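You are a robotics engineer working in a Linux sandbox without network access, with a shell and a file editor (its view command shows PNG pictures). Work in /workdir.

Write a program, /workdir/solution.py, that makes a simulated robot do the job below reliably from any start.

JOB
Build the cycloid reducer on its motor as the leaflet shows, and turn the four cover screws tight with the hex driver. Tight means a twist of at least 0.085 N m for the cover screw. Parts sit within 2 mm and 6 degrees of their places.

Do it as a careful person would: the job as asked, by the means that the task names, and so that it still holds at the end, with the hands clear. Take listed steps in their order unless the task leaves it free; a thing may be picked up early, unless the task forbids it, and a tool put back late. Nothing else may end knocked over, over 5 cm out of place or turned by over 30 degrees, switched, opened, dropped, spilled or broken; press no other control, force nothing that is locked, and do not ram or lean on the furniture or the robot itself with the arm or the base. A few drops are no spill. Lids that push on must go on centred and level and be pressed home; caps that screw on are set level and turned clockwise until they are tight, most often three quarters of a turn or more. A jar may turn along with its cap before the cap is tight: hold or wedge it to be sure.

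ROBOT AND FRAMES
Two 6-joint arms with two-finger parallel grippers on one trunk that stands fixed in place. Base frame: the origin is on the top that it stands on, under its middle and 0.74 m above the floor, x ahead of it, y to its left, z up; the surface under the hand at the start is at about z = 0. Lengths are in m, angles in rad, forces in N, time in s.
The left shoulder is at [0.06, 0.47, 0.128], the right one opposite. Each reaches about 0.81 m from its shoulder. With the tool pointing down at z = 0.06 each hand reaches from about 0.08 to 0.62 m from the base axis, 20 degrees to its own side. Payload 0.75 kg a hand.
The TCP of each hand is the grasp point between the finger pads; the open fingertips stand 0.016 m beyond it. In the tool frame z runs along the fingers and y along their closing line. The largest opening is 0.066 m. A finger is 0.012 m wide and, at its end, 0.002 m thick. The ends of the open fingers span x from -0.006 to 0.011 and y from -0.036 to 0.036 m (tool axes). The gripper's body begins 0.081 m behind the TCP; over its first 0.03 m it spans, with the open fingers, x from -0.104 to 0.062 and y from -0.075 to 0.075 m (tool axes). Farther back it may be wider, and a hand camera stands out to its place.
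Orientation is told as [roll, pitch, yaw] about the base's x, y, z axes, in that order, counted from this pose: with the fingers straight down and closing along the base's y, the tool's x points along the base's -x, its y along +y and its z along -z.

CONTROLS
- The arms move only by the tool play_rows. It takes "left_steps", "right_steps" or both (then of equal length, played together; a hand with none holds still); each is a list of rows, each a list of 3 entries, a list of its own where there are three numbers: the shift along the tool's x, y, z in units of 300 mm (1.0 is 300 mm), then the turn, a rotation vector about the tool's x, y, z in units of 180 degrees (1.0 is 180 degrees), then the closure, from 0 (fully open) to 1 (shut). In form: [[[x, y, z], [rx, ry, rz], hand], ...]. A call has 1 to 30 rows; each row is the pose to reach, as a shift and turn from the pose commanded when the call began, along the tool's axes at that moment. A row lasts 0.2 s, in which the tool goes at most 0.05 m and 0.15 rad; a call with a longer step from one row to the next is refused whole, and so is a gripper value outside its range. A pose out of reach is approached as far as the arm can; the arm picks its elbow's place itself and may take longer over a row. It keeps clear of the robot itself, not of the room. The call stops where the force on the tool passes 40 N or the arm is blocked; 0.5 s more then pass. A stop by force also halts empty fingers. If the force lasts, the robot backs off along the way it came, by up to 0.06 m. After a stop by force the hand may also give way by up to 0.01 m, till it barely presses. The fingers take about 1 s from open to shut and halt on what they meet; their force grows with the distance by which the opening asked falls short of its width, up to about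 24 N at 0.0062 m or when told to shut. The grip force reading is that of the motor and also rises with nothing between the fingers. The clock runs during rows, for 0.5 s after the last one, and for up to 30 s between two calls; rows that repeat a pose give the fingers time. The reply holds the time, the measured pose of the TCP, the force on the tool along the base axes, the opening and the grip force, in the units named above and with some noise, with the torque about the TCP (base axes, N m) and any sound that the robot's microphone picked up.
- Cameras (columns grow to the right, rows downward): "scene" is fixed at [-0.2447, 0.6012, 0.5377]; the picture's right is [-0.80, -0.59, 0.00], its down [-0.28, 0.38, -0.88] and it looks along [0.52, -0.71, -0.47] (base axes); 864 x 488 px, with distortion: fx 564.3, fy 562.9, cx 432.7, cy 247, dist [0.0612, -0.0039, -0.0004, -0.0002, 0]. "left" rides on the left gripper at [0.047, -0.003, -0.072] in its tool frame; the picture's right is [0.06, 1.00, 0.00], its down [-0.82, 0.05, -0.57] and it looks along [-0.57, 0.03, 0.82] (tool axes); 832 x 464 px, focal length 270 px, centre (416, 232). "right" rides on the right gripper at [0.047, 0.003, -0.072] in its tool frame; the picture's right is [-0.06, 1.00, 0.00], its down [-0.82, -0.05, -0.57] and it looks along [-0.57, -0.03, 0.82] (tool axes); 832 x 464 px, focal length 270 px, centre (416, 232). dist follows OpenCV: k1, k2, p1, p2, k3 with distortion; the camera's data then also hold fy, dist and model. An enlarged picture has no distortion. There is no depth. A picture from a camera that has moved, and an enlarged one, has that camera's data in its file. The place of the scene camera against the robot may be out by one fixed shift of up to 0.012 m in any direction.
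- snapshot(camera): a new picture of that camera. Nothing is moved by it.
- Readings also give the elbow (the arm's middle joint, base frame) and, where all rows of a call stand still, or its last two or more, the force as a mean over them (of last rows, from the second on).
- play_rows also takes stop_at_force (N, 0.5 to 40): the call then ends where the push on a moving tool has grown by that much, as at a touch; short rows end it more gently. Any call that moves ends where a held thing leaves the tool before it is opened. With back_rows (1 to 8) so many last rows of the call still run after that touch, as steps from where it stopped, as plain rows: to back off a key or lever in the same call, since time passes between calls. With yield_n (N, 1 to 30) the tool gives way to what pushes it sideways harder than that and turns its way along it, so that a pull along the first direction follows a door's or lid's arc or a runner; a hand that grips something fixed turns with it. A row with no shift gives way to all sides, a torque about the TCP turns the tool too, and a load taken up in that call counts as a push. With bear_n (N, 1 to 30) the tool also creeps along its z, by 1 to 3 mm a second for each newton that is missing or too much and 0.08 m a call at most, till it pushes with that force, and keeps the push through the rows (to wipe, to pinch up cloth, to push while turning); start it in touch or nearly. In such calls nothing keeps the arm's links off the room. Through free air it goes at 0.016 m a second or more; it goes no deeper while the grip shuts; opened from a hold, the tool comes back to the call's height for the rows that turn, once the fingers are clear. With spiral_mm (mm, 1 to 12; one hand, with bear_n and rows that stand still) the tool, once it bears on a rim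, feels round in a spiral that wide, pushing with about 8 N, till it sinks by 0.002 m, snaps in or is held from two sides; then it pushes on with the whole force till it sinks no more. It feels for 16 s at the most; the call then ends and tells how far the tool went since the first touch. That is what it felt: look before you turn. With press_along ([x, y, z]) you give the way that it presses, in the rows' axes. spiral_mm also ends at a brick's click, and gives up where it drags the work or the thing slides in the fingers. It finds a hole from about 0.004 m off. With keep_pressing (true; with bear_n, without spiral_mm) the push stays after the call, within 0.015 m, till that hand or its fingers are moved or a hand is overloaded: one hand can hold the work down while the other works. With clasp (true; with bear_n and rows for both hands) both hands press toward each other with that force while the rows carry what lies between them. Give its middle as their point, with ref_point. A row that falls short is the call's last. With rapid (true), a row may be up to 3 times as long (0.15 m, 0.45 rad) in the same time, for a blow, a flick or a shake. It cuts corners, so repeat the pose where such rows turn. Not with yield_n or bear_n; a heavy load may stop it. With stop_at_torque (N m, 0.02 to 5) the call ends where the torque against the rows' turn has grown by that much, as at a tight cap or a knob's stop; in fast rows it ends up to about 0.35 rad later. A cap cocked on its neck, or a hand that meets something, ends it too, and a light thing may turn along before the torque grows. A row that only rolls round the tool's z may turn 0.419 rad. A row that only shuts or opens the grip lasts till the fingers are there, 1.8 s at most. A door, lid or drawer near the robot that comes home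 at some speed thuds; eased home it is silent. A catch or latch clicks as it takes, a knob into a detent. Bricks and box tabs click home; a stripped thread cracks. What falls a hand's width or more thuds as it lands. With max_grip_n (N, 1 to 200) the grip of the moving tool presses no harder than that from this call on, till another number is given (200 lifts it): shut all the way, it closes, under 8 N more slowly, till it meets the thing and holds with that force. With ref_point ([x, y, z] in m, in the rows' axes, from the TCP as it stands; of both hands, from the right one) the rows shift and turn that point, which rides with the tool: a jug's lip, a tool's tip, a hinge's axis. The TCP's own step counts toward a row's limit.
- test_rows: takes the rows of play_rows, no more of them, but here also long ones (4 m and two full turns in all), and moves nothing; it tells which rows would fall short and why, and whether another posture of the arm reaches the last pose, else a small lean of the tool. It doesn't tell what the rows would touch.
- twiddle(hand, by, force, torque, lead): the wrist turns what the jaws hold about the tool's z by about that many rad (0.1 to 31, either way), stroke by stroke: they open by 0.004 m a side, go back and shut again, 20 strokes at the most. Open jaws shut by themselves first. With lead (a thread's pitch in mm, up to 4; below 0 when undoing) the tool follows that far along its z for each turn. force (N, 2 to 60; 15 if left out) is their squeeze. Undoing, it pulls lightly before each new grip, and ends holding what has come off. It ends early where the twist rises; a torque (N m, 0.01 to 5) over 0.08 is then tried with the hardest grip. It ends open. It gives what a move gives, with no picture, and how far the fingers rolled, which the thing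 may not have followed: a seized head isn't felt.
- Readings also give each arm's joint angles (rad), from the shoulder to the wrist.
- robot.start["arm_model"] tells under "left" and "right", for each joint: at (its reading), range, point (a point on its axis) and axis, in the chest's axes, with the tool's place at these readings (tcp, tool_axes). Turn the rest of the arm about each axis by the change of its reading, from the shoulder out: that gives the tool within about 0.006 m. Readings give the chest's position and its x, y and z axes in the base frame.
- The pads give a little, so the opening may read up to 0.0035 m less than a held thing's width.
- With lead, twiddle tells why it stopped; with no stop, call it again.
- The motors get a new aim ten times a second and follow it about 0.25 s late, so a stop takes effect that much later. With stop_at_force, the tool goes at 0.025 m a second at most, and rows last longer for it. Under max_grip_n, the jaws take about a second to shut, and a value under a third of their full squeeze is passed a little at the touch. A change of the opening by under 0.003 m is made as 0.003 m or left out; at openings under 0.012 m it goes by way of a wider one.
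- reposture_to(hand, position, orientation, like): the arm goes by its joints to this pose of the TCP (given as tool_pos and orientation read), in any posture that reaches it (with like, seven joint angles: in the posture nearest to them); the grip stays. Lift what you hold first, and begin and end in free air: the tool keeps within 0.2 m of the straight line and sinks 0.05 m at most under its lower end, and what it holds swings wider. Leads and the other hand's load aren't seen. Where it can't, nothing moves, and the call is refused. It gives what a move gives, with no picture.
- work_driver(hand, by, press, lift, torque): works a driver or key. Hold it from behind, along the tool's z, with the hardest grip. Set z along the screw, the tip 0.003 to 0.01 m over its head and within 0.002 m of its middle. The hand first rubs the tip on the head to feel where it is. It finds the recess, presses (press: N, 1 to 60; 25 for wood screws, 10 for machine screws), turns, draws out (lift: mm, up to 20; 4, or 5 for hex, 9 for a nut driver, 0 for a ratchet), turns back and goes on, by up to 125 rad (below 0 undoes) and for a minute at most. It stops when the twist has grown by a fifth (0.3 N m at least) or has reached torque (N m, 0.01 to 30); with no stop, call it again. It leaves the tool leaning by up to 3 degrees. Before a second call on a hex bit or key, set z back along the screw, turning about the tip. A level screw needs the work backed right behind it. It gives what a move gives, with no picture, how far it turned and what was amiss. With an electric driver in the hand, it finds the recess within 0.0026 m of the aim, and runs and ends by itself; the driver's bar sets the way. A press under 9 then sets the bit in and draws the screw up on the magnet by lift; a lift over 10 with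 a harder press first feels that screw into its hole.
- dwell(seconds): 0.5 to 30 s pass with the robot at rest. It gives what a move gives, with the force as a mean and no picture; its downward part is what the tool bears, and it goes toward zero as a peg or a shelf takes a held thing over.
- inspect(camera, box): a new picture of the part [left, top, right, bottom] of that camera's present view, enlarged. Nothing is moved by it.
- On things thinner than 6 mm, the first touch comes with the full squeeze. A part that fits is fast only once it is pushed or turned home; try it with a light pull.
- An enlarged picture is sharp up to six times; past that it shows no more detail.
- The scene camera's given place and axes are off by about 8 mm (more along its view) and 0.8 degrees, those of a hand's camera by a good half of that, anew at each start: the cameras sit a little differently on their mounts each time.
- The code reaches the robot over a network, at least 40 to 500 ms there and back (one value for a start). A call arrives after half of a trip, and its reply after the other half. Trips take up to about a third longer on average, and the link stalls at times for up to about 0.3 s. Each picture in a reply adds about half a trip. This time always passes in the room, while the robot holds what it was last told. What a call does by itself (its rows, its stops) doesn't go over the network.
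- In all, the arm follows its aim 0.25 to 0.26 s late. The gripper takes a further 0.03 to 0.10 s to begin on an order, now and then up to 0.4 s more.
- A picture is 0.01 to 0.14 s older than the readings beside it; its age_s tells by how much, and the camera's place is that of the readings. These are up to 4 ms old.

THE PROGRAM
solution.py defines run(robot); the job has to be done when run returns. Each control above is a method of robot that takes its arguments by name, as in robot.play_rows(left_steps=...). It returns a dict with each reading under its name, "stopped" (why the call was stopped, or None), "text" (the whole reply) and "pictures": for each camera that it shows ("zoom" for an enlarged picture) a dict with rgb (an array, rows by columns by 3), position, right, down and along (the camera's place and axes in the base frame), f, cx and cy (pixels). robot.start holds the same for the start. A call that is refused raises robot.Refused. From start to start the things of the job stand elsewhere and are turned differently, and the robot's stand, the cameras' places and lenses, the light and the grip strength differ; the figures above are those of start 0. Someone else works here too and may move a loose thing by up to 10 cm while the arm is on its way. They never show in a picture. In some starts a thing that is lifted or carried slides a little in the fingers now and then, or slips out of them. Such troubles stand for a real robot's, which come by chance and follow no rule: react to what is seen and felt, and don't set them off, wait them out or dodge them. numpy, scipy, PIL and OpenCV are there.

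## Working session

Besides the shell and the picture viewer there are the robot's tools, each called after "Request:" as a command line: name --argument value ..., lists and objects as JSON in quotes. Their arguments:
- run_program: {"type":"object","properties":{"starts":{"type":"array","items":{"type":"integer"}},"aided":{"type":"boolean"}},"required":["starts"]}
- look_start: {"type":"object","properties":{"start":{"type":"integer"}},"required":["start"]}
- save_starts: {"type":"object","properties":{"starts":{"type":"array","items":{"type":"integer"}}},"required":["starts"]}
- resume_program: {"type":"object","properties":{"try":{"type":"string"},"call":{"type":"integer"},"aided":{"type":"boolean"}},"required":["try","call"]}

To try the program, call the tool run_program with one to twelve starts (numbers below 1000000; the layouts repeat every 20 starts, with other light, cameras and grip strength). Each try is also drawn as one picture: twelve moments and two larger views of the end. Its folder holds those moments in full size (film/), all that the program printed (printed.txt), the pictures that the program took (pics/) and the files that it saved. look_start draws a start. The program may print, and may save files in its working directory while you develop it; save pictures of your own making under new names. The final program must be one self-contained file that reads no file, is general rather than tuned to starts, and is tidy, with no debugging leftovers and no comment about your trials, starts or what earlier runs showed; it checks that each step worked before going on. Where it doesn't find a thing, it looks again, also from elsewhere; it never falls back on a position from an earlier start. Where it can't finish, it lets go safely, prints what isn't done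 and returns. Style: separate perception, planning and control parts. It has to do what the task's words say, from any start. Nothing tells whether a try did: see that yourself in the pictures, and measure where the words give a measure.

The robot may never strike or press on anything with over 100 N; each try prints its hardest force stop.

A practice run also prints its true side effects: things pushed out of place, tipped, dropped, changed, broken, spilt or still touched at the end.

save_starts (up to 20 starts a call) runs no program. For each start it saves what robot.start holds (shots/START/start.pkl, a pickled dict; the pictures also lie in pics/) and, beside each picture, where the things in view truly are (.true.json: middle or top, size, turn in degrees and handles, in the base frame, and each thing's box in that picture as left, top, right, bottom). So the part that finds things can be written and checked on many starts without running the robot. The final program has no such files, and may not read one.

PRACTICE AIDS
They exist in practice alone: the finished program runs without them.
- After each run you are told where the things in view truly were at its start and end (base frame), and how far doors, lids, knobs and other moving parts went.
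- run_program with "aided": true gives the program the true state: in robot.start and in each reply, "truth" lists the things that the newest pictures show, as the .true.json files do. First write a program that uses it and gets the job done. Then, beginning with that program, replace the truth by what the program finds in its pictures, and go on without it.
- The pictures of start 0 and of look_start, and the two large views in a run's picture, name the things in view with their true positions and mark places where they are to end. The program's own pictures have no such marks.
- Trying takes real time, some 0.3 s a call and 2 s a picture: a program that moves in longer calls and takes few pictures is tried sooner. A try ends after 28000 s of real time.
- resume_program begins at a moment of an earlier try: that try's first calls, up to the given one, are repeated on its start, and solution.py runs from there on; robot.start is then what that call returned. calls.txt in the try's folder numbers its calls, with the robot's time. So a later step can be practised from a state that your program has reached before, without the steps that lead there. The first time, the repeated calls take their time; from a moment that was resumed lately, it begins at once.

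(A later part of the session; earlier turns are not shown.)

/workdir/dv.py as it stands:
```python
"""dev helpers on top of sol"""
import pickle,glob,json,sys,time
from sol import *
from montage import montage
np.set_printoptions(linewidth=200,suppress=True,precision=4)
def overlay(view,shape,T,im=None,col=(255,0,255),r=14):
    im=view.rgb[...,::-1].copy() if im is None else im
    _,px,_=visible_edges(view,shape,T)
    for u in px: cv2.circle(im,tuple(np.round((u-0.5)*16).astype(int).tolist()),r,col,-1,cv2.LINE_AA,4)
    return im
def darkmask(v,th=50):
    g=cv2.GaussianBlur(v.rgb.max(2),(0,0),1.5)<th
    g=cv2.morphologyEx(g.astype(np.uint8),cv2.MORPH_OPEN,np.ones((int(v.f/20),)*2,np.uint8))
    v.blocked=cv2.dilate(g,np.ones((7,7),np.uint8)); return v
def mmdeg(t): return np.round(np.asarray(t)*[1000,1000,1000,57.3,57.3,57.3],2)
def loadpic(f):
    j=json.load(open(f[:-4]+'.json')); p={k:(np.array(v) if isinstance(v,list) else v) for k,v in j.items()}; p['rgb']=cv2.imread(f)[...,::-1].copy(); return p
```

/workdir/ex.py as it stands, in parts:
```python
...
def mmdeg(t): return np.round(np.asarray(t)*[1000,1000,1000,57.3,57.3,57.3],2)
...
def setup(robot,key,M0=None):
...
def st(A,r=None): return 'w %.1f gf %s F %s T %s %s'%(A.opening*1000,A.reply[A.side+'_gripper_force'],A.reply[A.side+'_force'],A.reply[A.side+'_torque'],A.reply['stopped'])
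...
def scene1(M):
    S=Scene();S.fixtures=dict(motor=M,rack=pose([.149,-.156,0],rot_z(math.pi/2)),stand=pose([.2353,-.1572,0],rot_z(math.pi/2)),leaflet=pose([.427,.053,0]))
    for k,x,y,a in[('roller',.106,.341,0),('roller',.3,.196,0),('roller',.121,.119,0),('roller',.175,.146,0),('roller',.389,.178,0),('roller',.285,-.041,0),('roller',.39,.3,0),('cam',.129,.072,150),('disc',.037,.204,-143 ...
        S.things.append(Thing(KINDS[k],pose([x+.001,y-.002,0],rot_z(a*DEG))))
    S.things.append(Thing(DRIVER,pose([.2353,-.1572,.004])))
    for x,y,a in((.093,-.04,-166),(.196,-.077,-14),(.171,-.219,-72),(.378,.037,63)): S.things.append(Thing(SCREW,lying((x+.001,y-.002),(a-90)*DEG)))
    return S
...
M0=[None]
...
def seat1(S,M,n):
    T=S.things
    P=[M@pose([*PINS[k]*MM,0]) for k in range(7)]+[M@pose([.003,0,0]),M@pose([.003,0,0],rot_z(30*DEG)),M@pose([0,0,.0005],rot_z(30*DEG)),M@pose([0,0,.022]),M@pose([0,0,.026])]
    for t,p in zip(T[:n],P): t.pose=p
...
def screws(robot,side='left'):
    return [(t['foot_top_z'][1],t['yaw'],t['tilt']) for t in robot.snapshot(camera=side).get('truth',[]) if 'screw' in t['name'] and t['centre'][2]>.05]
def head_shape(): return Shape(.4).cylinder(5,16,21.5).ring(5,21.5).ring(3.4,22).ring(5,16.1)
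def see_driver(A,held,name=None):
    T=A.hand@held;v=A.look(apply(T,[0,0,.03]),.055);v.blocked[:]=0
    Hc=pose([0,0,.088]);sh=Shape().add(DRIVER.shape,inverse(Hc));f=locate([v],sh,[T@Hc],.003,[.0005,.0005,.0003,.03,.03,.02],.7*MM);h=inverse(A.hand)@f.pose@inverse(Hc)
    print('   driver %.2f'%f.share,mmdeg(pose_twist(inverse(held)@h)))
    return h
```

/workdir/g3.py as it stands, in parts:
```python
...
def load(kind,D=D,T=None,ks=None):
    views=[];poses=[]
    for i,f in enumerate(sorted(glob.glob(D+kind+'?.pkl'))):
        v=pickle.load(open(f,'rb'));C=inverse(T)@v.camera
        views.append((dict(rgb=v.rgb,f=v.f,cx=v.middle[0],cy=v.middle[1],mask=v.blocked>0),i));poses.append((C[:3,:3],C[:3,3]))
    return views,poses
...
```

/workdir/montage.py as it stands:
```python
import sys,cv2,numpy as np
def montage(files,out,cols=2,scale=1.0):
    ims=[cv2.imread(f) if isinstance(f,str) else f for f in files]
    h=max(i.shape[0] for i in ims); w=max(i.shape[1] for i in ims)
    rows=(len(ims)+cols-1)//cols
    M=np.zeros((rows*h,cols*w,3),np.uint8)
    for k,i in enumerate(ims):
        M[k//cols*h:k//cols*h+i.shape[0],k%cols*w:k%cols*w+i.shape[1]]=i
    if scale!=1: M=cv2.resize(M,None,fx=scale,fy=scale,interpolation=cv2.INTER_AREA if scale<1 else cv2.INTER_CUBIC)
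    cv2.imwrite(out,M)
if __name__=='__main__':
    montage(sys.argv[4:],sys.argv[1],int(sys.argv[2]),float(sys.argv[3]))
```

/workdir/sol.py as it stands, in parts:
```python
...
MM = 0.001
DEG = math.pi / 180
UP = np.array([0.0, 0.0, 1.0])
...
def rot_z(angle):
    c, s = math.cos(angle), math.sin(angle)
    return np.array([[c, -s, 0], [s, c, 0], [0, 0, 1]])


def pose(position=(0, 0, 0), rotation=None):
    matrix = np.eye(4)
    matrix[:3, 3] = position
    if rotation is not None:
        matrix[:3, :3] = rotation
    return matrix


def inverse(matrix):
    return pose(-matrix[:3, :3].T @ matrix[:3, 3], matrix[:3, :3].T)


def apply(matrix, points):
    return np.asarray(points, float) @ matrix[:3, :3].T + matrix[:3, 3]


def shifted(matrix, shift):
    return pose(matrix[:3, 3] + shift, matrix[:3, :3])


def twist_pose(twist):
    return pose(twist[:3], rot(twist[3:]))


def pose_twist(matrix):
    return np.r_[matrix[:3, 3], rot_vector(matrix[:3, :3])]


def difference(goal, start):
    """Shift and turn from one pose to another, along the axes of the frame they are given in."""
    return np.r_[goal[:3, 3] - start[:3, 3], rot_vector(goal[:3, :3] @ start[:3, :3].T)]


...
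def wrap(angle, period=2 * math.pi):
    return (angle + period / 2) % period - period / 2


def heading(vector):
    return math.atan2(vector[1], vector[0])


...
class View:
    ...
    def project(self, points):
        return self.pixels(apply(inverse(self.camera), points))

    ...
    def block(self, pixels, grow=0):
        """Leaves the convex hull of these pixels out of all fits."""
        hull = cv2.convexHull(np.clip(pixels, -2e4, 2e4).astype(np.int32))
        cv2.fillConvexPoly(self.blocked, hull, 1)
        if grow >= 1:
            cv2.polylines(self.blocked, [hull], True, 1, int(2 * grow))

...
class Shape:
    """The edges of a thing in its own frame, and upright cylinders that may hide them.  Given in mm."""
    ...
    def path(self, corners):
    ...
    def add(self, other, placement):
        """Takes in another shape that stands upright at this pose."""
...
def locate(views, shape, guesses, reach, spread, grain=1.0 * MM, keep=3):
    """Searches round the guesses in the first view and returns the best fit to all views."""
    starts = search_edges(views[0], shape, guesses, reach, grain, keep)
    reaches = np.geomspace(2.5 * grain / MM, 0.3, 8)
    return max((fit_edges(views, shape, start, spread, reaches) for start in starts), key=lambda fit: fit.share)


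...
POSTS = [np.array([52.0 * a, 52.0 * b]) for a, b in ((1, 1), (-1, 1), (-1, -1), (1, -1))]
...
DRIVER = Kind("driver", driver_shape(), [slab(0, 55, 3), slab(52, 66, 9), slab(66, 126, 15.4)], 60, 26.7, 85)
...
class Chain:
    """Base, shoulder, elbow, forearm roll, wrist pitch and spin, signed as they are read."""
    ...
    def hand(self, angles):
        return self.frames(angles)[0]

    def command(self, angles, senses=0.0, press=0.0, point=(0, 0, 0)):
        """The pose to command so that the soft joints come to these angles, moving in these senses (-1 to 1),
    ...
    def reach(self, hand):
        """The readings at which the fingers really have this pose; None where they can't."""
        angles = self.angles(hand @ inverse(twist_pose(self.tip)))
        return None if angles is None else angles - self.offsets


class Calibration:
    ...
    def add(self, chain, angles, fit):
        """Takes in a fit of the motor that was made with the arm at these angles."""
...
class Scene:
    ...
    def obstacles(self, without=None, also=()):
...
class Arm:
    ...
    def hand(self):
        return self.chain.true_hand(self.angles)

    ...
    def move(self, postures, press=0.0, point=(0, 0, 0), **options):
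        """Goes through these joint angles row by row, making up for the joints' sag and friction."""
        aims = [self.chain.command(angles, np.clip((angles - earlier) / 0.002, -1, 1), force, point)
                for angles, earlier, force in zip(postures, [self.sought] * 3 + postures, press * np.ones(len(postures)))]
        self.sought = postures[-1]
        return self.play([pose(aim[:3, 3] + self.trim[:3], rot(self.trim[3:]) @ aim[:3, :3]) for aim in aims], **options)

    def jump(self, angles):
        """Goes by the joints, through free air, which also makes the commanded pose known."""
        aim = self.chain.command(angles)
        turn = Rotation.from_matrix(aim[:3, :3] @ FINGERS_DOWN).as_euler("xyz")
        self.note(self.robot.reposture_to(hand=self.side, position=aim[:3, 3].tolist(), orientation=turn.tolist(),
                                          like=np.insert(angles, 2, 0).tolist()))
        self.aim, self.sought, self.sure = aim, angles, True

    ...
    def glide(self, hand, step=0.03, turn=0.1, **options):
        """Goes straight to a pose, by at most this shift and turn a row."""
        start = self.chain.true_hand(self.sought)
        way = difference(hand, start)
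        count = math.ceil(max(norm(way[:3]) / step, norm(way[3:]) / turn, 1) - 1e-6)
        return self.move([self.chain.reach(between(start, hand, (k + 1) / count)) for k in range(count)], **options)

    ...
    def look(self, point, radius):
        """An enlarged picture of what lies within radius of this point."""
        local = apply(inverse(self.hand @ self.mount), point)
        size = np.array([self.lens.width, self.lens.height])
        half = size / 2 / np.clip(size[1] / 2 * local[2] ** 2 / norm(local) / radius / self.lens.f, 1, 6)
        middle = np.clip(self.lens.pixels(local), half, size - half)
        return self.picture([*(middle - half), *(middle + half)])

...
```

Request:
resume_program --try "030_start1" --call 461 --aided true

```text
start 1: the program ran to its end; ended at 909 s after 224 calls; force stops 0; side effects: cy driver is still touched; picture: runs/036_start1/film.png
truly, at the start (base frame, m): ring roller middle [0.106, 0.341, 0.008], turned -65.0 degrees; ring roller middle [0.3, 0.196, 0.008], turned 143.0 degrees; ring roller middle [0.121, 0.119, 0.008], turned 72.0 degrees; ring roller middle [0.175, 0.146, 0.008], turned -127.0 degrees; ring roller middle [0.389, 0.178, 0.008], turned 81.0 degrees; ring roller middle [0.285, -0.041, 0.008], turned -165.0 degrees; ring roller middle [0.39, 0.3, 0.008], turned 36.0 degrees; eccentric cam middle [0.129, 0.072, 0.009], turned 150.0 degrees; cycloid disc middle [0.037, 0.204, 0.009], turned -173.0 degrees; output flange middle [0.221, 0.356, 0.025], turned 56.0 degrees; output bearing middle [0.353, -0.18, 0.006], turned 85.0 degrees; reducer cover middle [0.37, -0.313, 0.01], turned -113.0 degrees; cover screw middle [0.093, -0.04, 0.004], turned -166.0 degrees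; cover screw middle [0.196, -0.077, 0.004], turned -14.0 degrees; cover screw middle [0.171, -0.219, 0.004], turned -72.0 degrees; cover screw middle [0.378, 0.037, 0.004], turned 63.0 degrees
truly, at the end (base frame, m): ring roller middle [0.227, 0.079, 0.068], turned -166.0 degrees; cycloid disc middle [0.27, 0.067, 0.069], turned -151.0 degrees; reducer cover middle [0.269, 0.069, 0.096], turned -90.0 degrees; cover screw middle [0.093, -0.04, 0.004], turned -166.0 degrees; cover screw middle [0.196, -0.077, 0.004], turned -14.0 degrees; cover screw middle [0.171, -0.219, 0.004], turned -72.0 degrees; cover screw middle [0.218, 0.122, 0.089], turned -38.0 degrees; stubby hex driver middle [0.218, 0.123, 0.168], turned 17.0 degrees; leaflet middle [0.519, 0.064, 0.133], turned -91.0 degrees
 -2.6] end [ 0.4 -0.2 -2.8 -0.1] 0.3 0.05
24 F14 hov [-0.1  0.4  7.1] drv [ 4.6 -0.5  3.7 -4.6] head 0.49 [-1.   0.1 -3.2] 0.102 gain 51.00999999999999 phase 32
    down [ 0.5 -1.1 -3.3] 10.8 wig [ 0.4  0.4 -3.3] end [ 0.7 -0.2 -3.5  0.1] 13.5 0.03
25 F14 hov [0.1 0.6 6. ] drv [ 4.9  0.   4.3 -4.9] head 0.49 [-1.   0.2 -3.5] 0.102 gain 63.00999999999999 phase 29
    down [ 0.4 -1.2 -3.2] 17.8 wig [ 0.1 -0.  -3.2] end [ 0.6  0.4 -3.3  0.2] 11.9 0.12
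26 F14 hov [0.2 0.1 5.7] drv [ 4.   0.1  4.5 -4.3] head 0.47 [-0.8  0.1 -3.8] 0.102 gain 62.00999999999999 phase 27
    down [ 0.3 -0.8 -3.4] 19.4 wig [ 0.1 -0.2 -3.6] end [ 0.5  0.6 -3.7  0. ] 13.3 0.02
27 F14 hov [ 0.2 -0.4  5.8] drv [ 4.2  0.2  5.  -4.4] head 0.48 [-0.8 -0.1 -3.4] 0.101 gain 61.00999999999999 phase 26
    down [ 0.2 -0.9 -3.3] 14.4 wig [ 0.2  0.2 -3.2] end [ 0.   0.1 -3.5  0.3] 14.2 0.06
28 F14 hov [-0.1  0.1  5.5] drv [ 4.3  0.4  5.2 -4.6] head 0.48 [-0.8  0.  -3.8] 0.101 gain 59.00999999999999 phase 27
    down [ 0.6 -1.1 -3.4] 17.9 wig [ 0.  -0.1 -3.8] end [ 0.2  0.1 -3.7  0.1] 13.4 0.09
29 F14 hov [-1.   0.   6.8] drv [ 3.8  0.4  5.7 -4.3] head 0.54 [-1.   0.2 -3.8] 0.101 gain 61.00999999999999 phase 26
    down [-0.8  0.3  0.6] 21.3 wig [-0.9  1.7  0.4] end [-1.8  2.2  0.5  0.4] 16.0 0.06
30 F14 hov [1.  0.5 6.5] drv [ 2.6  0.5  5.8 -3.4] head 0.43 [-0.8  0.2 -4.3] 0.101 gain 7.009999999999991 phase 19
    down [-0.  -0.7 -0.9] 20.8 wig [ 0.   0.3 -1. ] end [-0.5 -0.5 -3.5  0.3] 13.3 0.05
31 F14 hov [-0.2  0.   5.5] drv [ 2.8  0.4  6.  -3.6] head 0.44 [-1.   0.  -4.1] 0.101 gain 51.00999999999999 phase 28
    down [-0.1 -0.1 -3.2] 19.7 wig [-0.  -0.2 -3.1] end [ 0.4  0.4 -3.4  0.5] 13.5 0.07
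32 F14 hov [-0.1 -0.9  3.9] drv [ 2.3  0.3  6.3 -3.3] head 0.50 [-0.9 -0.1 -4.3] 0.101 gain 60.00999999999999 phase 28
    down [ 0.2 -0.9 -3.6] 20.1 wig [-0.1  0.2 -3.6] end [ 0.3  0.5 -3.8  0.3] 14.3 0.08
33 F14 hov [-0.5 -0.2  4.8] drv [ 2.4  0.3  6.7 -3.4] head 0.56 [-0.7  0.2 -4.4] 0.101 gain 61.00999999999999 phase 27
    down [ 0.1 -0.4 -3.2] 19.7 wig [ 0.2  0.3 -3.2] end [ 0.4  0.5 -3.4  0.3] 15.1 0.09
34 F14 hov [ 0.2 -1.1  5.9] drv [ 1.4  0.3  6.7 -2.7] head 0.58 [-1.   0.  -4.9] 0.1 gain 61.00999999999999 phase 26
    down [-0.1 -0.4 -3.8] 19.1 wig [-0.2  0.4 -3.8] end [ 0.4  0.9 -3.9  0.2] 14.2 0.09
35 F14 hov [0.1 0.2 4.1] drv [ 1.2 -0.1  7.1 -2.5] head 0.53 [-0.9 -0.1 -5.2] 0.1 gain 59.00999999999999 phase 27
    down [0.7 1.  0.2] 21.9 wig [0.6 2.  0.2] end [1.3 0.8 0.  0.4] 14.8 0.14
```

```bash
cd /workdir; cut -c1-150 runs/036_start1/printed.txt | head -54
```

```text
   driver 0.72 [ 0.13  0.85 -0.11  0.53 -1.04 -0.13]
0 F10 hov [ 0.2 -0.6  3. ] drv [-0.6  0.1  0.6  0.2] head 0.55 [-0.4 -0.1 -0.3] 0.105 gain None phase 12
    down [0.5 0.2 0.2] 16.9 wig [0.6 0.8 0.2] end [-1.1  0.2 -4.1  0.3] 8.4 0.12
1 F10 hov [0.4 0.4 5.8] drv [ 0.2 -0.4  1.  -0.5] head 0.47 [-0.8  0.4 -0.3] 0.105 gain 46.00999999999999 phase 26
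    down [-0.3 -0.8 -3.8] 16.0 wig [-0.3 -0.6 -3.8] end [-0.3 -0.1 -3.6  0.1] 6.8 0.05
2 F10 hov [ 0.4 -0.5  5.8] drv [-0.1 -0.6  1.5 -0.3] head 0.51 [-1.  -0.1 -0.5] 0.105 gain 59.00999999999999 phase 27
    down [-0.3 -0.6 -3.2] 15.1 wig [-0.5 -0.2 -3.3] end [-0.2  0.3 -3.1 -0.2] 6.8 0.07
3 F10 hov [0.8 0.5 6.8] drv [-0.2 -0.6  1.6 -0.4] head 0.56 [-0.8  0.  -0.8] 0.105 gain 61.00999999999999 phase 26
    down [-0.1  0.  -3.2] 15.4 wig [-0.1  0.1 -3.1] end [ 0.2  0.2 -3.2  0.1] 8.5 0.11
4 F10 hov [0.3 0.2 5. ] drv [ 0.1 -0.6  1.6 -0.6] head 0.46 [-0.8  0.1 -1. ] 0.104 gain 60.00999999999999 phase 26
    down [ 0.1 -1.  -2.8] 16.9 wig [-0.1 -0.8 -2.9] end [-0.3 -0.4 -3.1 -0. ] 8.7 0.1
5 F10 hov [-0.4  0.6  5.8] drv [ 0.1 -0.7  1.8 -0.7] head 0.53 [-1.  -0.1 -1.3] 0.104 gain 60.00999999999999 phase 26
    down [-0.5  0.3  0.6] 12.1 wig [-0.6  0.3  0.7] end [ 0.4  1.   0.7 -0. ] 9.8 0.08
6 F10 hov [-0.4 -0.5  6.5] drv [-0.  -0.7  1.8 -0.7] head 0.47 [-1.1 -0.3 -1. ] 0.104 gain 57.00999999999999 phase 29
    down [ 0.5 -0.5 -3.3] 16.0 wig [ 0.2 -0.4 -3.3] end [-0.1  0.1 -3.3  0.3] 7.6 0.09
7 F10 hov [-0.2 -0.1  6.6] drv [ 1.5 -0.8  1.1 -1.5] head 0.51 [-1.1  0.  -1.2] 0.104 gain 61.00999999999999 phase 28
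    down [-0.1  0.2 -3.8] 13.8 wig [-0.1  0.4 -3.8] end [ 0.6  0.4 -3.8 -0. ] 5.2 0.07
8 F10 hov [0.2 0.4 6.9] drv [ 1.6 -0.6  1.6 -1.8] head 0.51 [-1.   0.2 -1.5] 0.104 gain 59.00999999999999 phase 29
    down [ 0.2 -0.8 -3.1] 7.9 wig [ 0.2 -0.8 -3.2] end [-0.  -0.  -3.3  0.1] 7.7 0.06
9 F10 hov [-0.3 -0.6  5.3] drv [ 1.8 -0.5  1.9 -2.1] head 0.50 [-0.9 -0.1 -1.9] 0.104 gain 61.00999999999999 phase 28
    down [ 0.5 -0.8 -3.2] 12.5 wig [ 0.5 -0.6 -3.2] end [-0.  -0.2 -3.2 -0. ] 7.0 0.12
10 F10 hov [ 0.6 -0.   7.1] drv [ 2.6 -0.5  2.  -2.7] head 0.48 [-1.1 -0.2 -1.8] 0.103 gain 60.00999999999999 phase 28
    down [ 0.  -0.  -3.2] 10.2 wig [ 0.2 -0.1 -3.3] end [ 0.3  0.1 -3.3  0.1] 7.8 0.09
11 F10 hov [0.1 0.9 4.9] drv [ 2.2 -0.5  2.1 -2.4] head 0.46 [-0.8 -0.1 -1.7] 0.103 gain 61.00999999999999 phase 27
    down [ 0.4 -1.4 -3.3] 15.8 wig [ 0.3 -1.2 -3.2] end [-0.6 -0.6 -3.4  0.3] 9.0 0.09
12 F6 hov [-1.  0.  6.] drv [ 3.2 -0.5  2.5 -3.2] head 0.47 [-0.8 -0.2 -1.8] 0.103 gain 61.00999999999999 phase 26
    down [ 0.2 -0.7 -0.3] 9.5 wig [ 0.3 -0.5 -3. ] end [ 0.1 -0.2 -2.9 -0.1] -0.4 0.12
13 F6 hov [0.6 0.6 6.8] drv [ 3.3 -0.6  2.3 -3.2] head 0.48 [-0.7  0.2 -2. ] 0.103 gain 57.00999999999999 phase 29
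    down [-0.2  0.1 -0.1] 12.4 wig [ 0.1 -1.  -3.3] end [-0.3 -0.4 -3.4 -0.1] -0.7 0.08
14 F6 hov [ 0.3 -0.5  5.3] drv [ 4.3 -0.5  2.7 -4. ] head 0.43 [-1.   0.  -2.2] 0.103 gain 60.00999999999999 phase 29
    down [-0.5  0.5  0.8] 11.8 wig [-0.8  0.7  0.8] end [-1.6  0.6  1.1 -0. ] 3.0 0.09
15 F6 hov [ 0.7 -0.   6.5] drv [ 5.2 -0.6  2.  -4.5] head 0.46 [-0.6 -0.3 -2.4] 0.103 gain 6.009999999999991 phase 23
    down [-0.4  0.4 -1.3] 7.1 wig [-0.2 -0.3 -3.7] end [-0.3 -0.1 -3.8 -0. ] -0.6 0.07
16 F6 hov [0.4 0.7 5.4] drv [ 5.8 -0.6  2.6 -5.1] head 0.55 [-0.8 -0.1 -2.7] 0.103 gain 54.00999999999999 phase 29
    down [ 0.1 -0.6 -3.2] 1.7 wig [ 0.  -0.9 -3.1] end [-0.5 -0.5 -3.3 -0.2] -0.7 0.06
17 F6 hov [-0.6 -0.4  5.6] drv [ 5.3 -0.7  3.  -5. ] head 0.57 [-1.   0.2 -2.7] 0.102 gain 59.00999999999999 phase 30
    down [0.8 0.4 1. ] 4.2 wig [0.8 0.3 1. ] end [-0.8  0.7  1.  -0.2] 2.7 0.09
18 F6 hov [ 0.  -0.9  5.9] drv [ 6.7 -0.7  2.5 -5.8] head 0.57 [-0.9  0.2 -2.8] 0.102 gain 5.009999999999991 phase 25
    down [-1.4  1.4  0.2] 13.4 wig [-1.7  0.8  0.3] end [-2.7  1.6  0.5  0.1] 2.5 0.09
19 F6 hov [ 0.3 -0.4  5.4] drv [ 5.6 -0.6  2.8 -5.1] head 0.54 [-0.8 -0.3 -2.7] 0.102 gain -2.990000000000009 phase 28
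    down [ 0.3 -0.6 -0.8] 1.2 wig [ 0.4 -0.5 -3. ] end [-0.4 -0.6 -3.1  0. ] -0.3 0.06
20 F6 hov [-0.4 -0.5  5.4] drv [ 4.7 -0.6  3.1 -4.6] head 0.55 [-0.9 -0.3 -3.1] 0.102 gain 57.00999999999999 phase 31
    down [0.4 0.6 0.6] 13.4 wig [0.4 0.8 0.6] end [-1.4  0.4  0.9  0.2] 1.8 0.05
21 F6 hov [0.8 0.6 6.6] drv [ 6.  -0.8  2.6 -5.4] head 0.53 [-0.9 -0.2 -3.1] 0.102 gain 13.009999999999991 phase 18
    down [ 0.1 -0.2 -1.2] 11.7 wig [ 0.2 -0.  -1.3] end [-0.6 -0.6 -3.5  0. ] -1.5 0.08
22 F6 hov [-0.5  0.5  6.3] drv [ 6.1 -0.8  3.3 -5.6] head 0.53 [-1.  -0.  -2.8] 0.102 gain 48.00999999999999 phase 30
    down [-1.6 -0.2  0.5] 7.7 wig [-1.8 -0.   0.5] end [-1.3 -0.4  0.8  0.3] 3.0 0.07
23 F6 hov [ 0.2 -1.3  4.2] drv [ 5.  -0.7  3.8 -4.9] head 0.59 [-1.  -0.3 -3.4] 0.102 gain 7.009999999999991 phase 23
    down [ 1.4 -0.6  0.7] 7.6 wig [ 0.2  0.3 -2.6] end [ 0.4 -0.2 -2.8 -0.1] 0.3 0.05
24 F14 hov [-0.1  0.4  7.1] drv [ 4.6 -0.5  3.7 -4.6] head 0.49 [-1.   0.1 -3.2] 0.102 gain 51.00999999999999 phase 32
    down [ 0.5 -1.1 -3.3] 10.8 wig [ 0.4  0.4 -3.3] end [ 0.7 -0.2 -3.5  0.1] 13.5 0.03
25 F14 hov [0.1 0.6 6. ] drv [ 4.9  0.   4.3 -4.9] head 0.49 [-1.   0.2 -3.5] 0.102 gain 63.00999999999999 phase 29
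    down [ 0.4 -1.2 -3.2] 17.8 wig [ 0.1 -0.  -3.2] end [ 0.6  0.4 -3.3  0.2] 11.9 0.12
26 F14 hov [0.2 0.1 5.7] drv [ 4.   0.1  4.5 -4.3] head 0.47 [-0.8  0.1 -3.8] 0.102 gain 62.00999999999999 phase 27
```

```bash
cd /workdir
tail -2 runs/036_start1/calls.txt
cat > solution.py <<'EOF'
import sys
sys.path.insert(0,'/workdir')
from ex import *
from dv import overlay
def run(robot):
    L,R,M=setup(robot,1,(.27,.07));S=scene1(M);M0[0]=M;T=S.things;seat1(S,M,12)
    A=R;A.closure=1;held,_=pickle.load(open('/workdir/v/heldd.pkl','rb'));t=T[12];O=S.obstacles(t)
    A.jump(A.chain.reach(shifted(A.hand,.01*UP)))
    held=held@twist_pose(np.array([.0012,.0007,.007,.01,-.06,0]));held=see_driver(A,held);nom=held
    P=M@pose([*POSTS[2]*MM,.023]);top=P[:3,3]+.022*UP+[-.0009,0,-.005]
    H=lambda y,z,h=None:pose(top+z*UP,rot_z(y))@inverse(held if h is None else h)
    q=lambda *a:A.chain.reach(H(*a))
    y1=42*DEG;y0=y1+64*DEG
    err=lambda y,h=None:np.round(mmdeg(difference(A.hand@(held if h is None else h),pose(top,rot_z(y)))),1)
    A.glide(H(y0,.012),.004);A.glide(H(y0,.005),.004)
    Hc=pose([0,0,.082]);sh=Shape().add(DRIVER.shape,inverse(Hc));last=None
    for k in range(22):
        F=10
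        e0=err(y0)
        D=A.hand@held;v=A.look(apply(D,[0,0,.025]),.05);v.blocked[:]=0
        f=locate([v],sh,[D@Hc],.003,[.0005,.0005,.0003,.03,.03,.02],.7*MM);h=inverse(A.hand)@f.pose@inverse(Hc)
        v.block(v.project(apply(f.pose@inverse(Hc),[[3*math.cos(a)*MM,3*math.sin(a)*MM,z] for a in range(7) for z in(0,.05)])),2)
        g=locate([v],head_shape(),[pose(top-.022*UP)],.003,[.002,.002,.0001,.002,.002,.001],.3*MM)
        tr=screws(robot,'right')[0]
        print('%d hov'%k,e0[:3],'drv',np.round(mmdeg(pose_twist(inverse(nom)@h))[[0,1,2,4]],1),'head %.2f'%g.share,np.round(mmdeg(difference(g.pose,P))[:3],1),tr[0],'gain',last and round(wrap(last-tr[1],360)),'phase',round((tr[1]-y0/DEG)%60));last=tr[1]+.01
        A.trim[:2]-=.3*np.clip(e0[:2]*MM,-.002,.002)
        if f.share>.6: held=h
        if g.share>.42: top[:2]+=.4*(g.pose[:2,3]-top[:2])
        tip=held[:3,3];A.sought=A.angles
        A.move([q(y0,z) for z in(.003,.001,-.001,-.002,-.002,-.002)],press=np.array([0,0,0,.3,.7,1])*F,point=tip);e2=err(y0);f2=A.reply['right_force'][2]
        ys=np.linspace(y0,y1,12)[1:]
        r=A.move([q(y,-.002) for y in ys],press=F if e2[2]>-2 else 5,point=tip,stop_at_torque=.1);e3=err(y1)
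        print('    down',e2[:3],f2,'end',e3[[0,1,2,5]],A.reply['right_force'][2],A.reply['right_torque'][2])
        if e3[2]<-2: top[2]-=MM/6
        if not r or abs(e3[5])>2:
            print(A.reply['text'],screws(robot,'right'));pickle.dump((held,top),open('/workdir/v/tight.pkl','wb'));return
        A.move([q(y1+2*DEG,z) for z in(-.002,-.002,.002,.006,.009,.009)]+[q(y,.009) for y in np.linspace(y1,y0,10)[1:]]+[q(y0,.007),q(y0,.005)],press=np.r_[2,np.zeros(16)],point=tip)
EOF
```

```text
684 904.6 s play_rows
685 908.6 s play_rows
```

Request:
resume_program --try "036_start1" --call 685 --aided true

```text
start 1: the program ran to its end; ended at 973 s after 42 calls; force stops 0; side effects: cy driver is still touched; picture: runs/037_start1/film.png
truly, at the start (base frame, m): ring roller middle [0.106, 0.341, 0.008], turned -65.0 degrees; ring roller middle [0.3, 0.196, 0.008], turned 143.0 degrees; ring roller middle [0.121, 0.119, 0.008], turned 72.0 degrees; ring roller middle [0.175, 0.146, 0.008], turned -127.0 degrees; ring roller middle [0.389, 0.178, 0.008], turned 81.0 degrees; ring roller middle [0.285, -0.041, 0.008], turned -165.0 degrees; ring roller middle [0.39, 0.3, 0.008], turned 36.0 degrees; eccentric cam middle [0.129, 0.072, 0.009], turned 150.0 degrees; cycloid disc middle [0.037, 0.204, 0.009], turned -173.0 degrees; output flange middle [0.221, 0.356, 0.025], turned 56.0 degrees; output bearing middle [0.353, -0.18, 0.006], turned 85.0 degrees; reducer cover middle [0.37, -0.313, 0.01], turned -113.0 degrees; cover screw middle [0.093, -0.04, 0.004], turned -166.0 degrees; cover screw middle [0.196, -0.077, 0.004], turned -14.0 degrees; cover screw middle [0.171, -0.219, 0.004], turned -72.0 degrees; cover screw middle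 [0.378, 0.037, 0.004], turned 63.0 degrees
truly, at the end (base frame, m): ring roller middle [0.305, 0.042, 0.068], turned 129.0 degrees; ring roller middle [0.313, 0.08, 0.068], turned 97.0 degrees; ring roller middle [0.289, 0.109, 0.068], turned -112.0 degrees; ring roller middle [0.251, 0.109, 0.068], turned 63.0 degrees; cycloid disc middle [0.27, 0.067, 0.069], turned -151.0 degrees; output flange middle [0.27, 0.07, 0.086], turned 28.0 degrees; output bearing middle [0.27, 0.07, 0.088], turned 112.0 degrees; reducer cover middle [0.269, 0.069, 0.096], turned -90.0 degrees; cover screw middle [0.093, -0.04, 0.004], turned -166.0 degrees; cover screw middle [0.218, 0.122, 0.088], turned -71.0 degrees; stubby hex driver middle [0.218, 0.122, 0.158], turned -12.0 degrees; leaflet middle [0.519, 0.064, 0.133], turned -91.0 degrees
   driver 0.76 [-0.35 -0.13  0.35 -0.33  0.09 -0.24]
0 hov [-0.2  1.2  4.5] drv [ 0.  -0.   0.  -0.1] head 0.50 [-1.   0.1 -5. ] 0.1 gain None phase 36
    down [ 0.  -0.5 -3.2] 16.3 end [-0.1 -0.3 -3.  -0.1] -1.1 0.06
1 hov [ 0.9 -0.6  4.6] drv [ 1.  -0.   0.1 -0.8] head 0.54 [-0.6  0.2 -5.2] 0.1 gain 66 phase 30
    down [-0.1 -1.  -3. ] 9.8 end [-0.2 -0.5 -2.9  0.2] 0.6 0.06
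2 hov [0.4 0.1 6.1] drv [ 2.8 -0.1 -0.4 -2. ] head 0.48 [-0.9  0.4 -5.7] 0.1 gain 60 phase 30
    down [-0.1 -0.4 -3.5] 11.8 end [-0.2 -0.3 -3.7 -0.4] -2.2 0.09
3 hov [0.9 0.4 7. ] drv [ 2.9 -0.1  0.1 -2.3] head 0.47 [-1.1  0.2 -5.8] 0.1 gain 61 phase 29
    down [ 0.1 -1.  -3.2] 10.7 end [-0.  -0.4 -3.2 -0.4] -2.5 0.1
4 hov [-0.1 -0.6  3.9] drv [ 3.1 -0.1  0.5 -2.5] head 0.61 [-0.9  0.2 -5.8] 0.099 gain 58 phase 31
    down [ 0.2 -1.3 -3. ] 7.2 end [ 0.2 -0.6 -3.1  0. ] -1.8 0.09
5 hov [0.4 0.7 7.2] drv [ 4.7 -0.1 -0.  -3.5] head 0.55 [-1.   0.3 -6.2] 0.099 gain 60 phase 31
    down [-0.1  0.3 -3.6] 14.7 end [ 0.8  0.1 -3.6  0.1] -2.6 0.09
6 hov [0.5 0.3 7.5] drv [ 4.   0.2  0.6 -3.2] head 0.51 [-0.8  0.5 -6.3] 0.099 gain 62 phase 29
   TEXT ['stopped in row 7 (right hand): the torque grew by the amount asked; the commanded pose is now the measured one'] err [ -0.07  -0.48 -17.48  -1.84   0.49   0.  ] [217.2 123.3 180.7]
    down [ 0.3 -1.4 -3.2] 7.6 end [ 0.  -1.2 -3.3 35. ] 0.0 -0.01
time: 973.1
left_tool_pos: [0.2956, 0.4435, 0.3211]
left_orientation: [0.009, 0.021, -0.037]
left_force: [0.0, -0.4, 0.3]
left_torque: [-0.01, 0.01, 0.01]
left_grip_width: 0.066
left_gripper_force: 0.0
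left_joint angles: [0.119, -0.342, 0.0, 1.607, -0.009, 1.899, 0.077]
left_elbow: [0.0159, 0.475, 0.4309]
right_tool_pos: [0.2172, 0.1233, 0.1807]
right_orientation: [0.035, -0.501, 1.316]
right_force: [0.0, 0.5, 0.0]
right_torque: [-0.02, -0.11, -0.01]
right_grip_width: 0.0258
right_gripper_force: 32.8
right_joint angles: [1.299, 0.6, 0.0, 0.923, 0.047, 1.119, -0.038]
right_elbow: [0.1189, -0.2591, 0.3419]
right joints allow a turn about the tool's z of: [2.967, -2.967]
chest position: [0.0, 0.0, 0.1279]
chest axes: [[1.0, 0.0, 0.0], [0.0, 1.0, 0.0], [0.0, 0.0, 1.0]]
stops so far: 1, the hardest at 45 N
stopped in row 7 (right hand): the torque grew by the amount asked; the commanded pose is now the measured one [(0.099, -71.0, 0)]
```

```bash
cd /workdir && tail -4 runs/037_start1/calls.txt
cat > solution.py <<'EOF'
import sys
sys.path.insert(0,'/workdir')
from ex import *
def run(robot):
    L,R,M=setup(robot,1,(.27,.07));A=R;A.closure=1;held,top=pickle.load(open('/workdir/v/tight.pkl','rb'))
    H=lambda y,z:pose(top+z*UP,rot_z(y))@inverse(held)
    q=lambda *a:A.chain.reach(H(*a))
    err=lambda y:np.round(mmdeg(difference(A.hand@held,pose(top,rot_z(y)))),1)
    y=heading((A.hand@held)[:3,0]);tip=held[:3,3];A.aim=A.reading
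    print(y/DEG,err(y),screws(robot,'right'))
    for k in range(24):
        y-=2*DEG
        A.move([q(y+DEG,-.002),q(y,-.002),q(y,-.002),q(y,-.002)],press=6,point=tip)
        print(round(y/DEG),err(y),st(A),screws(robot,'right'),[l for l in A.reply['text'].split('\n') if 'sound' in l or 'crack' in l])
EOF
```

```text
724 968.2 s snapshot
725 970.0 s play_rows
726 973.1 s play_rows
727 973.1 s snapshot
```

Request:
resume_program --try "037_start1" --call 727 --aided true

```text
start 1: the program ran to its end; ended at 1010 s after 52 calls; force stops 0; side effects: cy driver is still touched; picture: runs/038_start1/film.png
truly, at the start (base frame, m): ring roller middle [0.106, 0.341, 0.008], turned -65.0 degrees; ring roller middle [0.3, 0.196, 0.008], turned 143.0 degrees; ring roller middle [0.121, 0.119, 0.008], turned 72.0 degrees; ring roller middle [0.175, 0.146, 0.008], turned -127.0 degrees; ring roller middle [0.389, 0.178, 0.008], turned 81.0 degrees; ring roller middle [0.285, -0.041, 0.008], turned -165.0 degrees; ring roller middle [0.39, 0.3, 0.008], turned 36.0 degrees; eccentric cam middle [0.129, 0.072, 0.009], turned 150.0 degrees; cycloid disc middle [0.037, 0.204, 0.009], turned -173.0 degrees; output flange middle [0.221, 0.356, 0.025], turned 56.0 degrees; output bearing middle [0.353, -0.18, 0.006], turned 85.0 degrees; reducer cover middle [0.37, -0.313, 0.01], turned -113.0 degrees; cover screw middle [0.093, -0.04, 0.004], turned -166.0 degrees; cover screw middle [0.196, -0.077, 0.004], turned -14.0 degrees; cover screw middle [0.171, -0.219, 0.004], turned -72.0 degrees; cover screw middle [0.378, 0.037, 0.004], turned 63.0 degrees
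truly, at the end (base frame, m): ring roller middle [0.27, 0.026, 0.068], turned -15.0 degrees; ring roller middle [0.305, 0.042, 0.068], turned 129.0 degrees; ring roller middle [0.313, 0.08, 0.068], turned 97.0 degrees; ring roller middle [0.289, 0.109, 0.068], turned -112.0 degrees; ring roller middle [0.251, 0.109, 0.068], turned 63.0 degrees; ring roller middle [0.227, 0.079, 0.068], turned -166.0 degrees; cycloid disc middle [0.27, 0.067, 0.069], turned -151.0 degrees; output flange middle [0.27, 0.07, 0.086], turned 28.0 degrees; output bearing middle [0.27, 0.07, 0.088], turned 112.0 degrees; reducer cover middle [0.269, 0.069, 0.096], turned -90.0 degrees; cover screw middle [0.093, -0.04, 0.004], turned -166.0 degrees; cover screw middle [0.196, -0.077, 0.004], turned -14.0 degrees; cover screw middle [0.218, 0.122, 0.088], turned -110.0 degrees; stubby hex driver middle [0.217, 0.123, 0.159], turned -55.0 degrees; leaflet middle [0.519, 0.064, 0.133], turned -91.0 degrees
 25.8 gf 32.4 F [-3.6, -13.1, -8.5] T [0.42, -0.04, 0.19] None [(0.099, -74.0, 0)] []
67 [-0.1 -2.3 -2.4 -0.6 -0.1  0.9] w 25.8 gf 32.6 F [-2.8, -15.5, -9.8] T [0.45, 0.01, 0.19] None [(0.099, -77.0, 0)] []
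65 [-0.2 -2.3 -2.3 -0.6 -0.2  1. ] w 25.8 gf 33.5 F [-2.7, -15.8, -8.0] T [0.41, 0.01, 0.22] None [(0.099, -78.0, 0)] []
63 [-0.3 -2.3 -2.4 -0.7 -0.2  1. ] w 25.8 gf 32.6 F [-3.7, -14.4, -8.2] T [0.42, 0.05, 0.26] None [(0.099, -80.0, 0)] []
61 [-0.3 -2.2 -2.4 -0.7 -0.2  1.4] w 25.8 gf 33.1 F [-2.0, -15.1, -8.4] T [0.41, 0.03, 0.27] None [(0.099, -82.0, 0)] []
59 [-0.4 -2.2 -2.4 -0.8 -0.2  1.1] w 25.8 gf 32.9 F [-2.6, -16.2, -7.0] T [0.39, 0.1, 0.34] None [(0.099, -84.0, 0)] []
57 [-0.6 -2.3 -2.4 -0.8 -0.2  1.6] w 25.8 gf 33.2 F [-2.7, -17.0, -7.8] T [0.38, 0.08, 0.35] None [(0.099, -86.0, 0)] []
55 [-0.5 -2.  -2.4 -0.6 -0.1  1.5] w 25.8 gf 32.9 F [-2.1, -17.7, -8.1] T [0.32, 0.06, 0.38] None [(0.099, -88.0, 0)] []
53 [-0.4 -1.7 -2.2 -1.  -0.5  1.7] w 25.8 gf 32.5 F [0.1, 1.1, 1.7] T [-0.32, 0.26, 0.35] None [(0.099, -89.0, 0)] []
51 [-0.5 -1.6 -2.2 -1.  -0.4  1.8] w 25.8 gf 33.3 F [-1.8, -17.9, -8.2] T [0.34, 0.01, 0.45] None [(0.099, -91.0, 0)] []
49 [-0.7 -2.1 -2.2 -0.8 -0.4  1.7] w 25.8 gf 32.9 F [-1.8, -16.3, -8.1] T [0.48, 0.03, 0.51] None [(0.099, -93.0, 0)] []
47 [-0.6 -2.1 -2.2 -0.9 -0.4  2.1] w 25.8 gf 32.9 F [-0.7, -6.3, -1.9] T [-0.02, 0.15, 0.51] None [(0.099, -94.0, 0)] []
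45 [-0.6 -2.  -2.2 -0.9 -0.4  2. ] w 25.8 gf 32.4 F [-1.9, -18.6, -8.5] T [0.33, 0.12, 0.52] None [(0.099, -96.0, 0)] []
43 [-0.8 -2.1 -2.2 -0.9 -0.4  2. ] w 25.8 gf 33.6 F [-1.5, -18.9, -9.3] T [0.37, 0.06, 0.52] None [(0.099, -98.0, 0)] []
41 [-0.9 -2.1 -2.2 -1.  -0.4  2.4] w 25.8 gf 33.2 F [-2.8, -19.5, -9.6] T [0.31, 0.12, 0.55] None [(0.099, -100.0, 0)] []
39 [-0.9 -2.2 -2.2 -1.3 -0.4  2.5] w 25.8 gf 32.8 F [-1.3, -13.0, -4.6] T [0.09, 0.06, 0.56] None [(0.099, -102.0, 0)] []
37 [-0.9 -2.4 -2.1 -1.5 -0.4  2.8] w 25.8 gf 32.8 F [-1.0, -20.2, -9.8] T [0.24, 0.11, 0.61] None [(0.099, -103.0, 0)] []
35 [-1.2 -2.4 -2.  -1.2 -0.1  2.8] w 25.8 gf 33.1 F [-1.8, -20.1, -8.2] T [0.35, 0.09, 0.66] None [(0.099, -105.0, 0)] []
33 [-0.5 -2.1 -2.  -1.5 -0.4  2.8] w 25.8 gf 33.0 F [2.3, 9.2, 4.5] T [-0.42, 0.22, 0.47] None [(0.099, -107.0, 0)] []
31 [-0.5 -2.1 -2.  -1.5 -0.5  3.2] w 25.8 gf 32.7 F [0.7, -8.2, -4.2] T [0.07, 0.13, 0.72] None [(0.099, -108.0, 0)] []
29 [-0.9 -2.2 -2.  -1.6 -0.1  3. ] w 26.0 gf 33.2 F [0.5, 0.0, 0.3] T [-0.3, 0.23, 0.56] None [(0.099, -110.0, 0)] []
```

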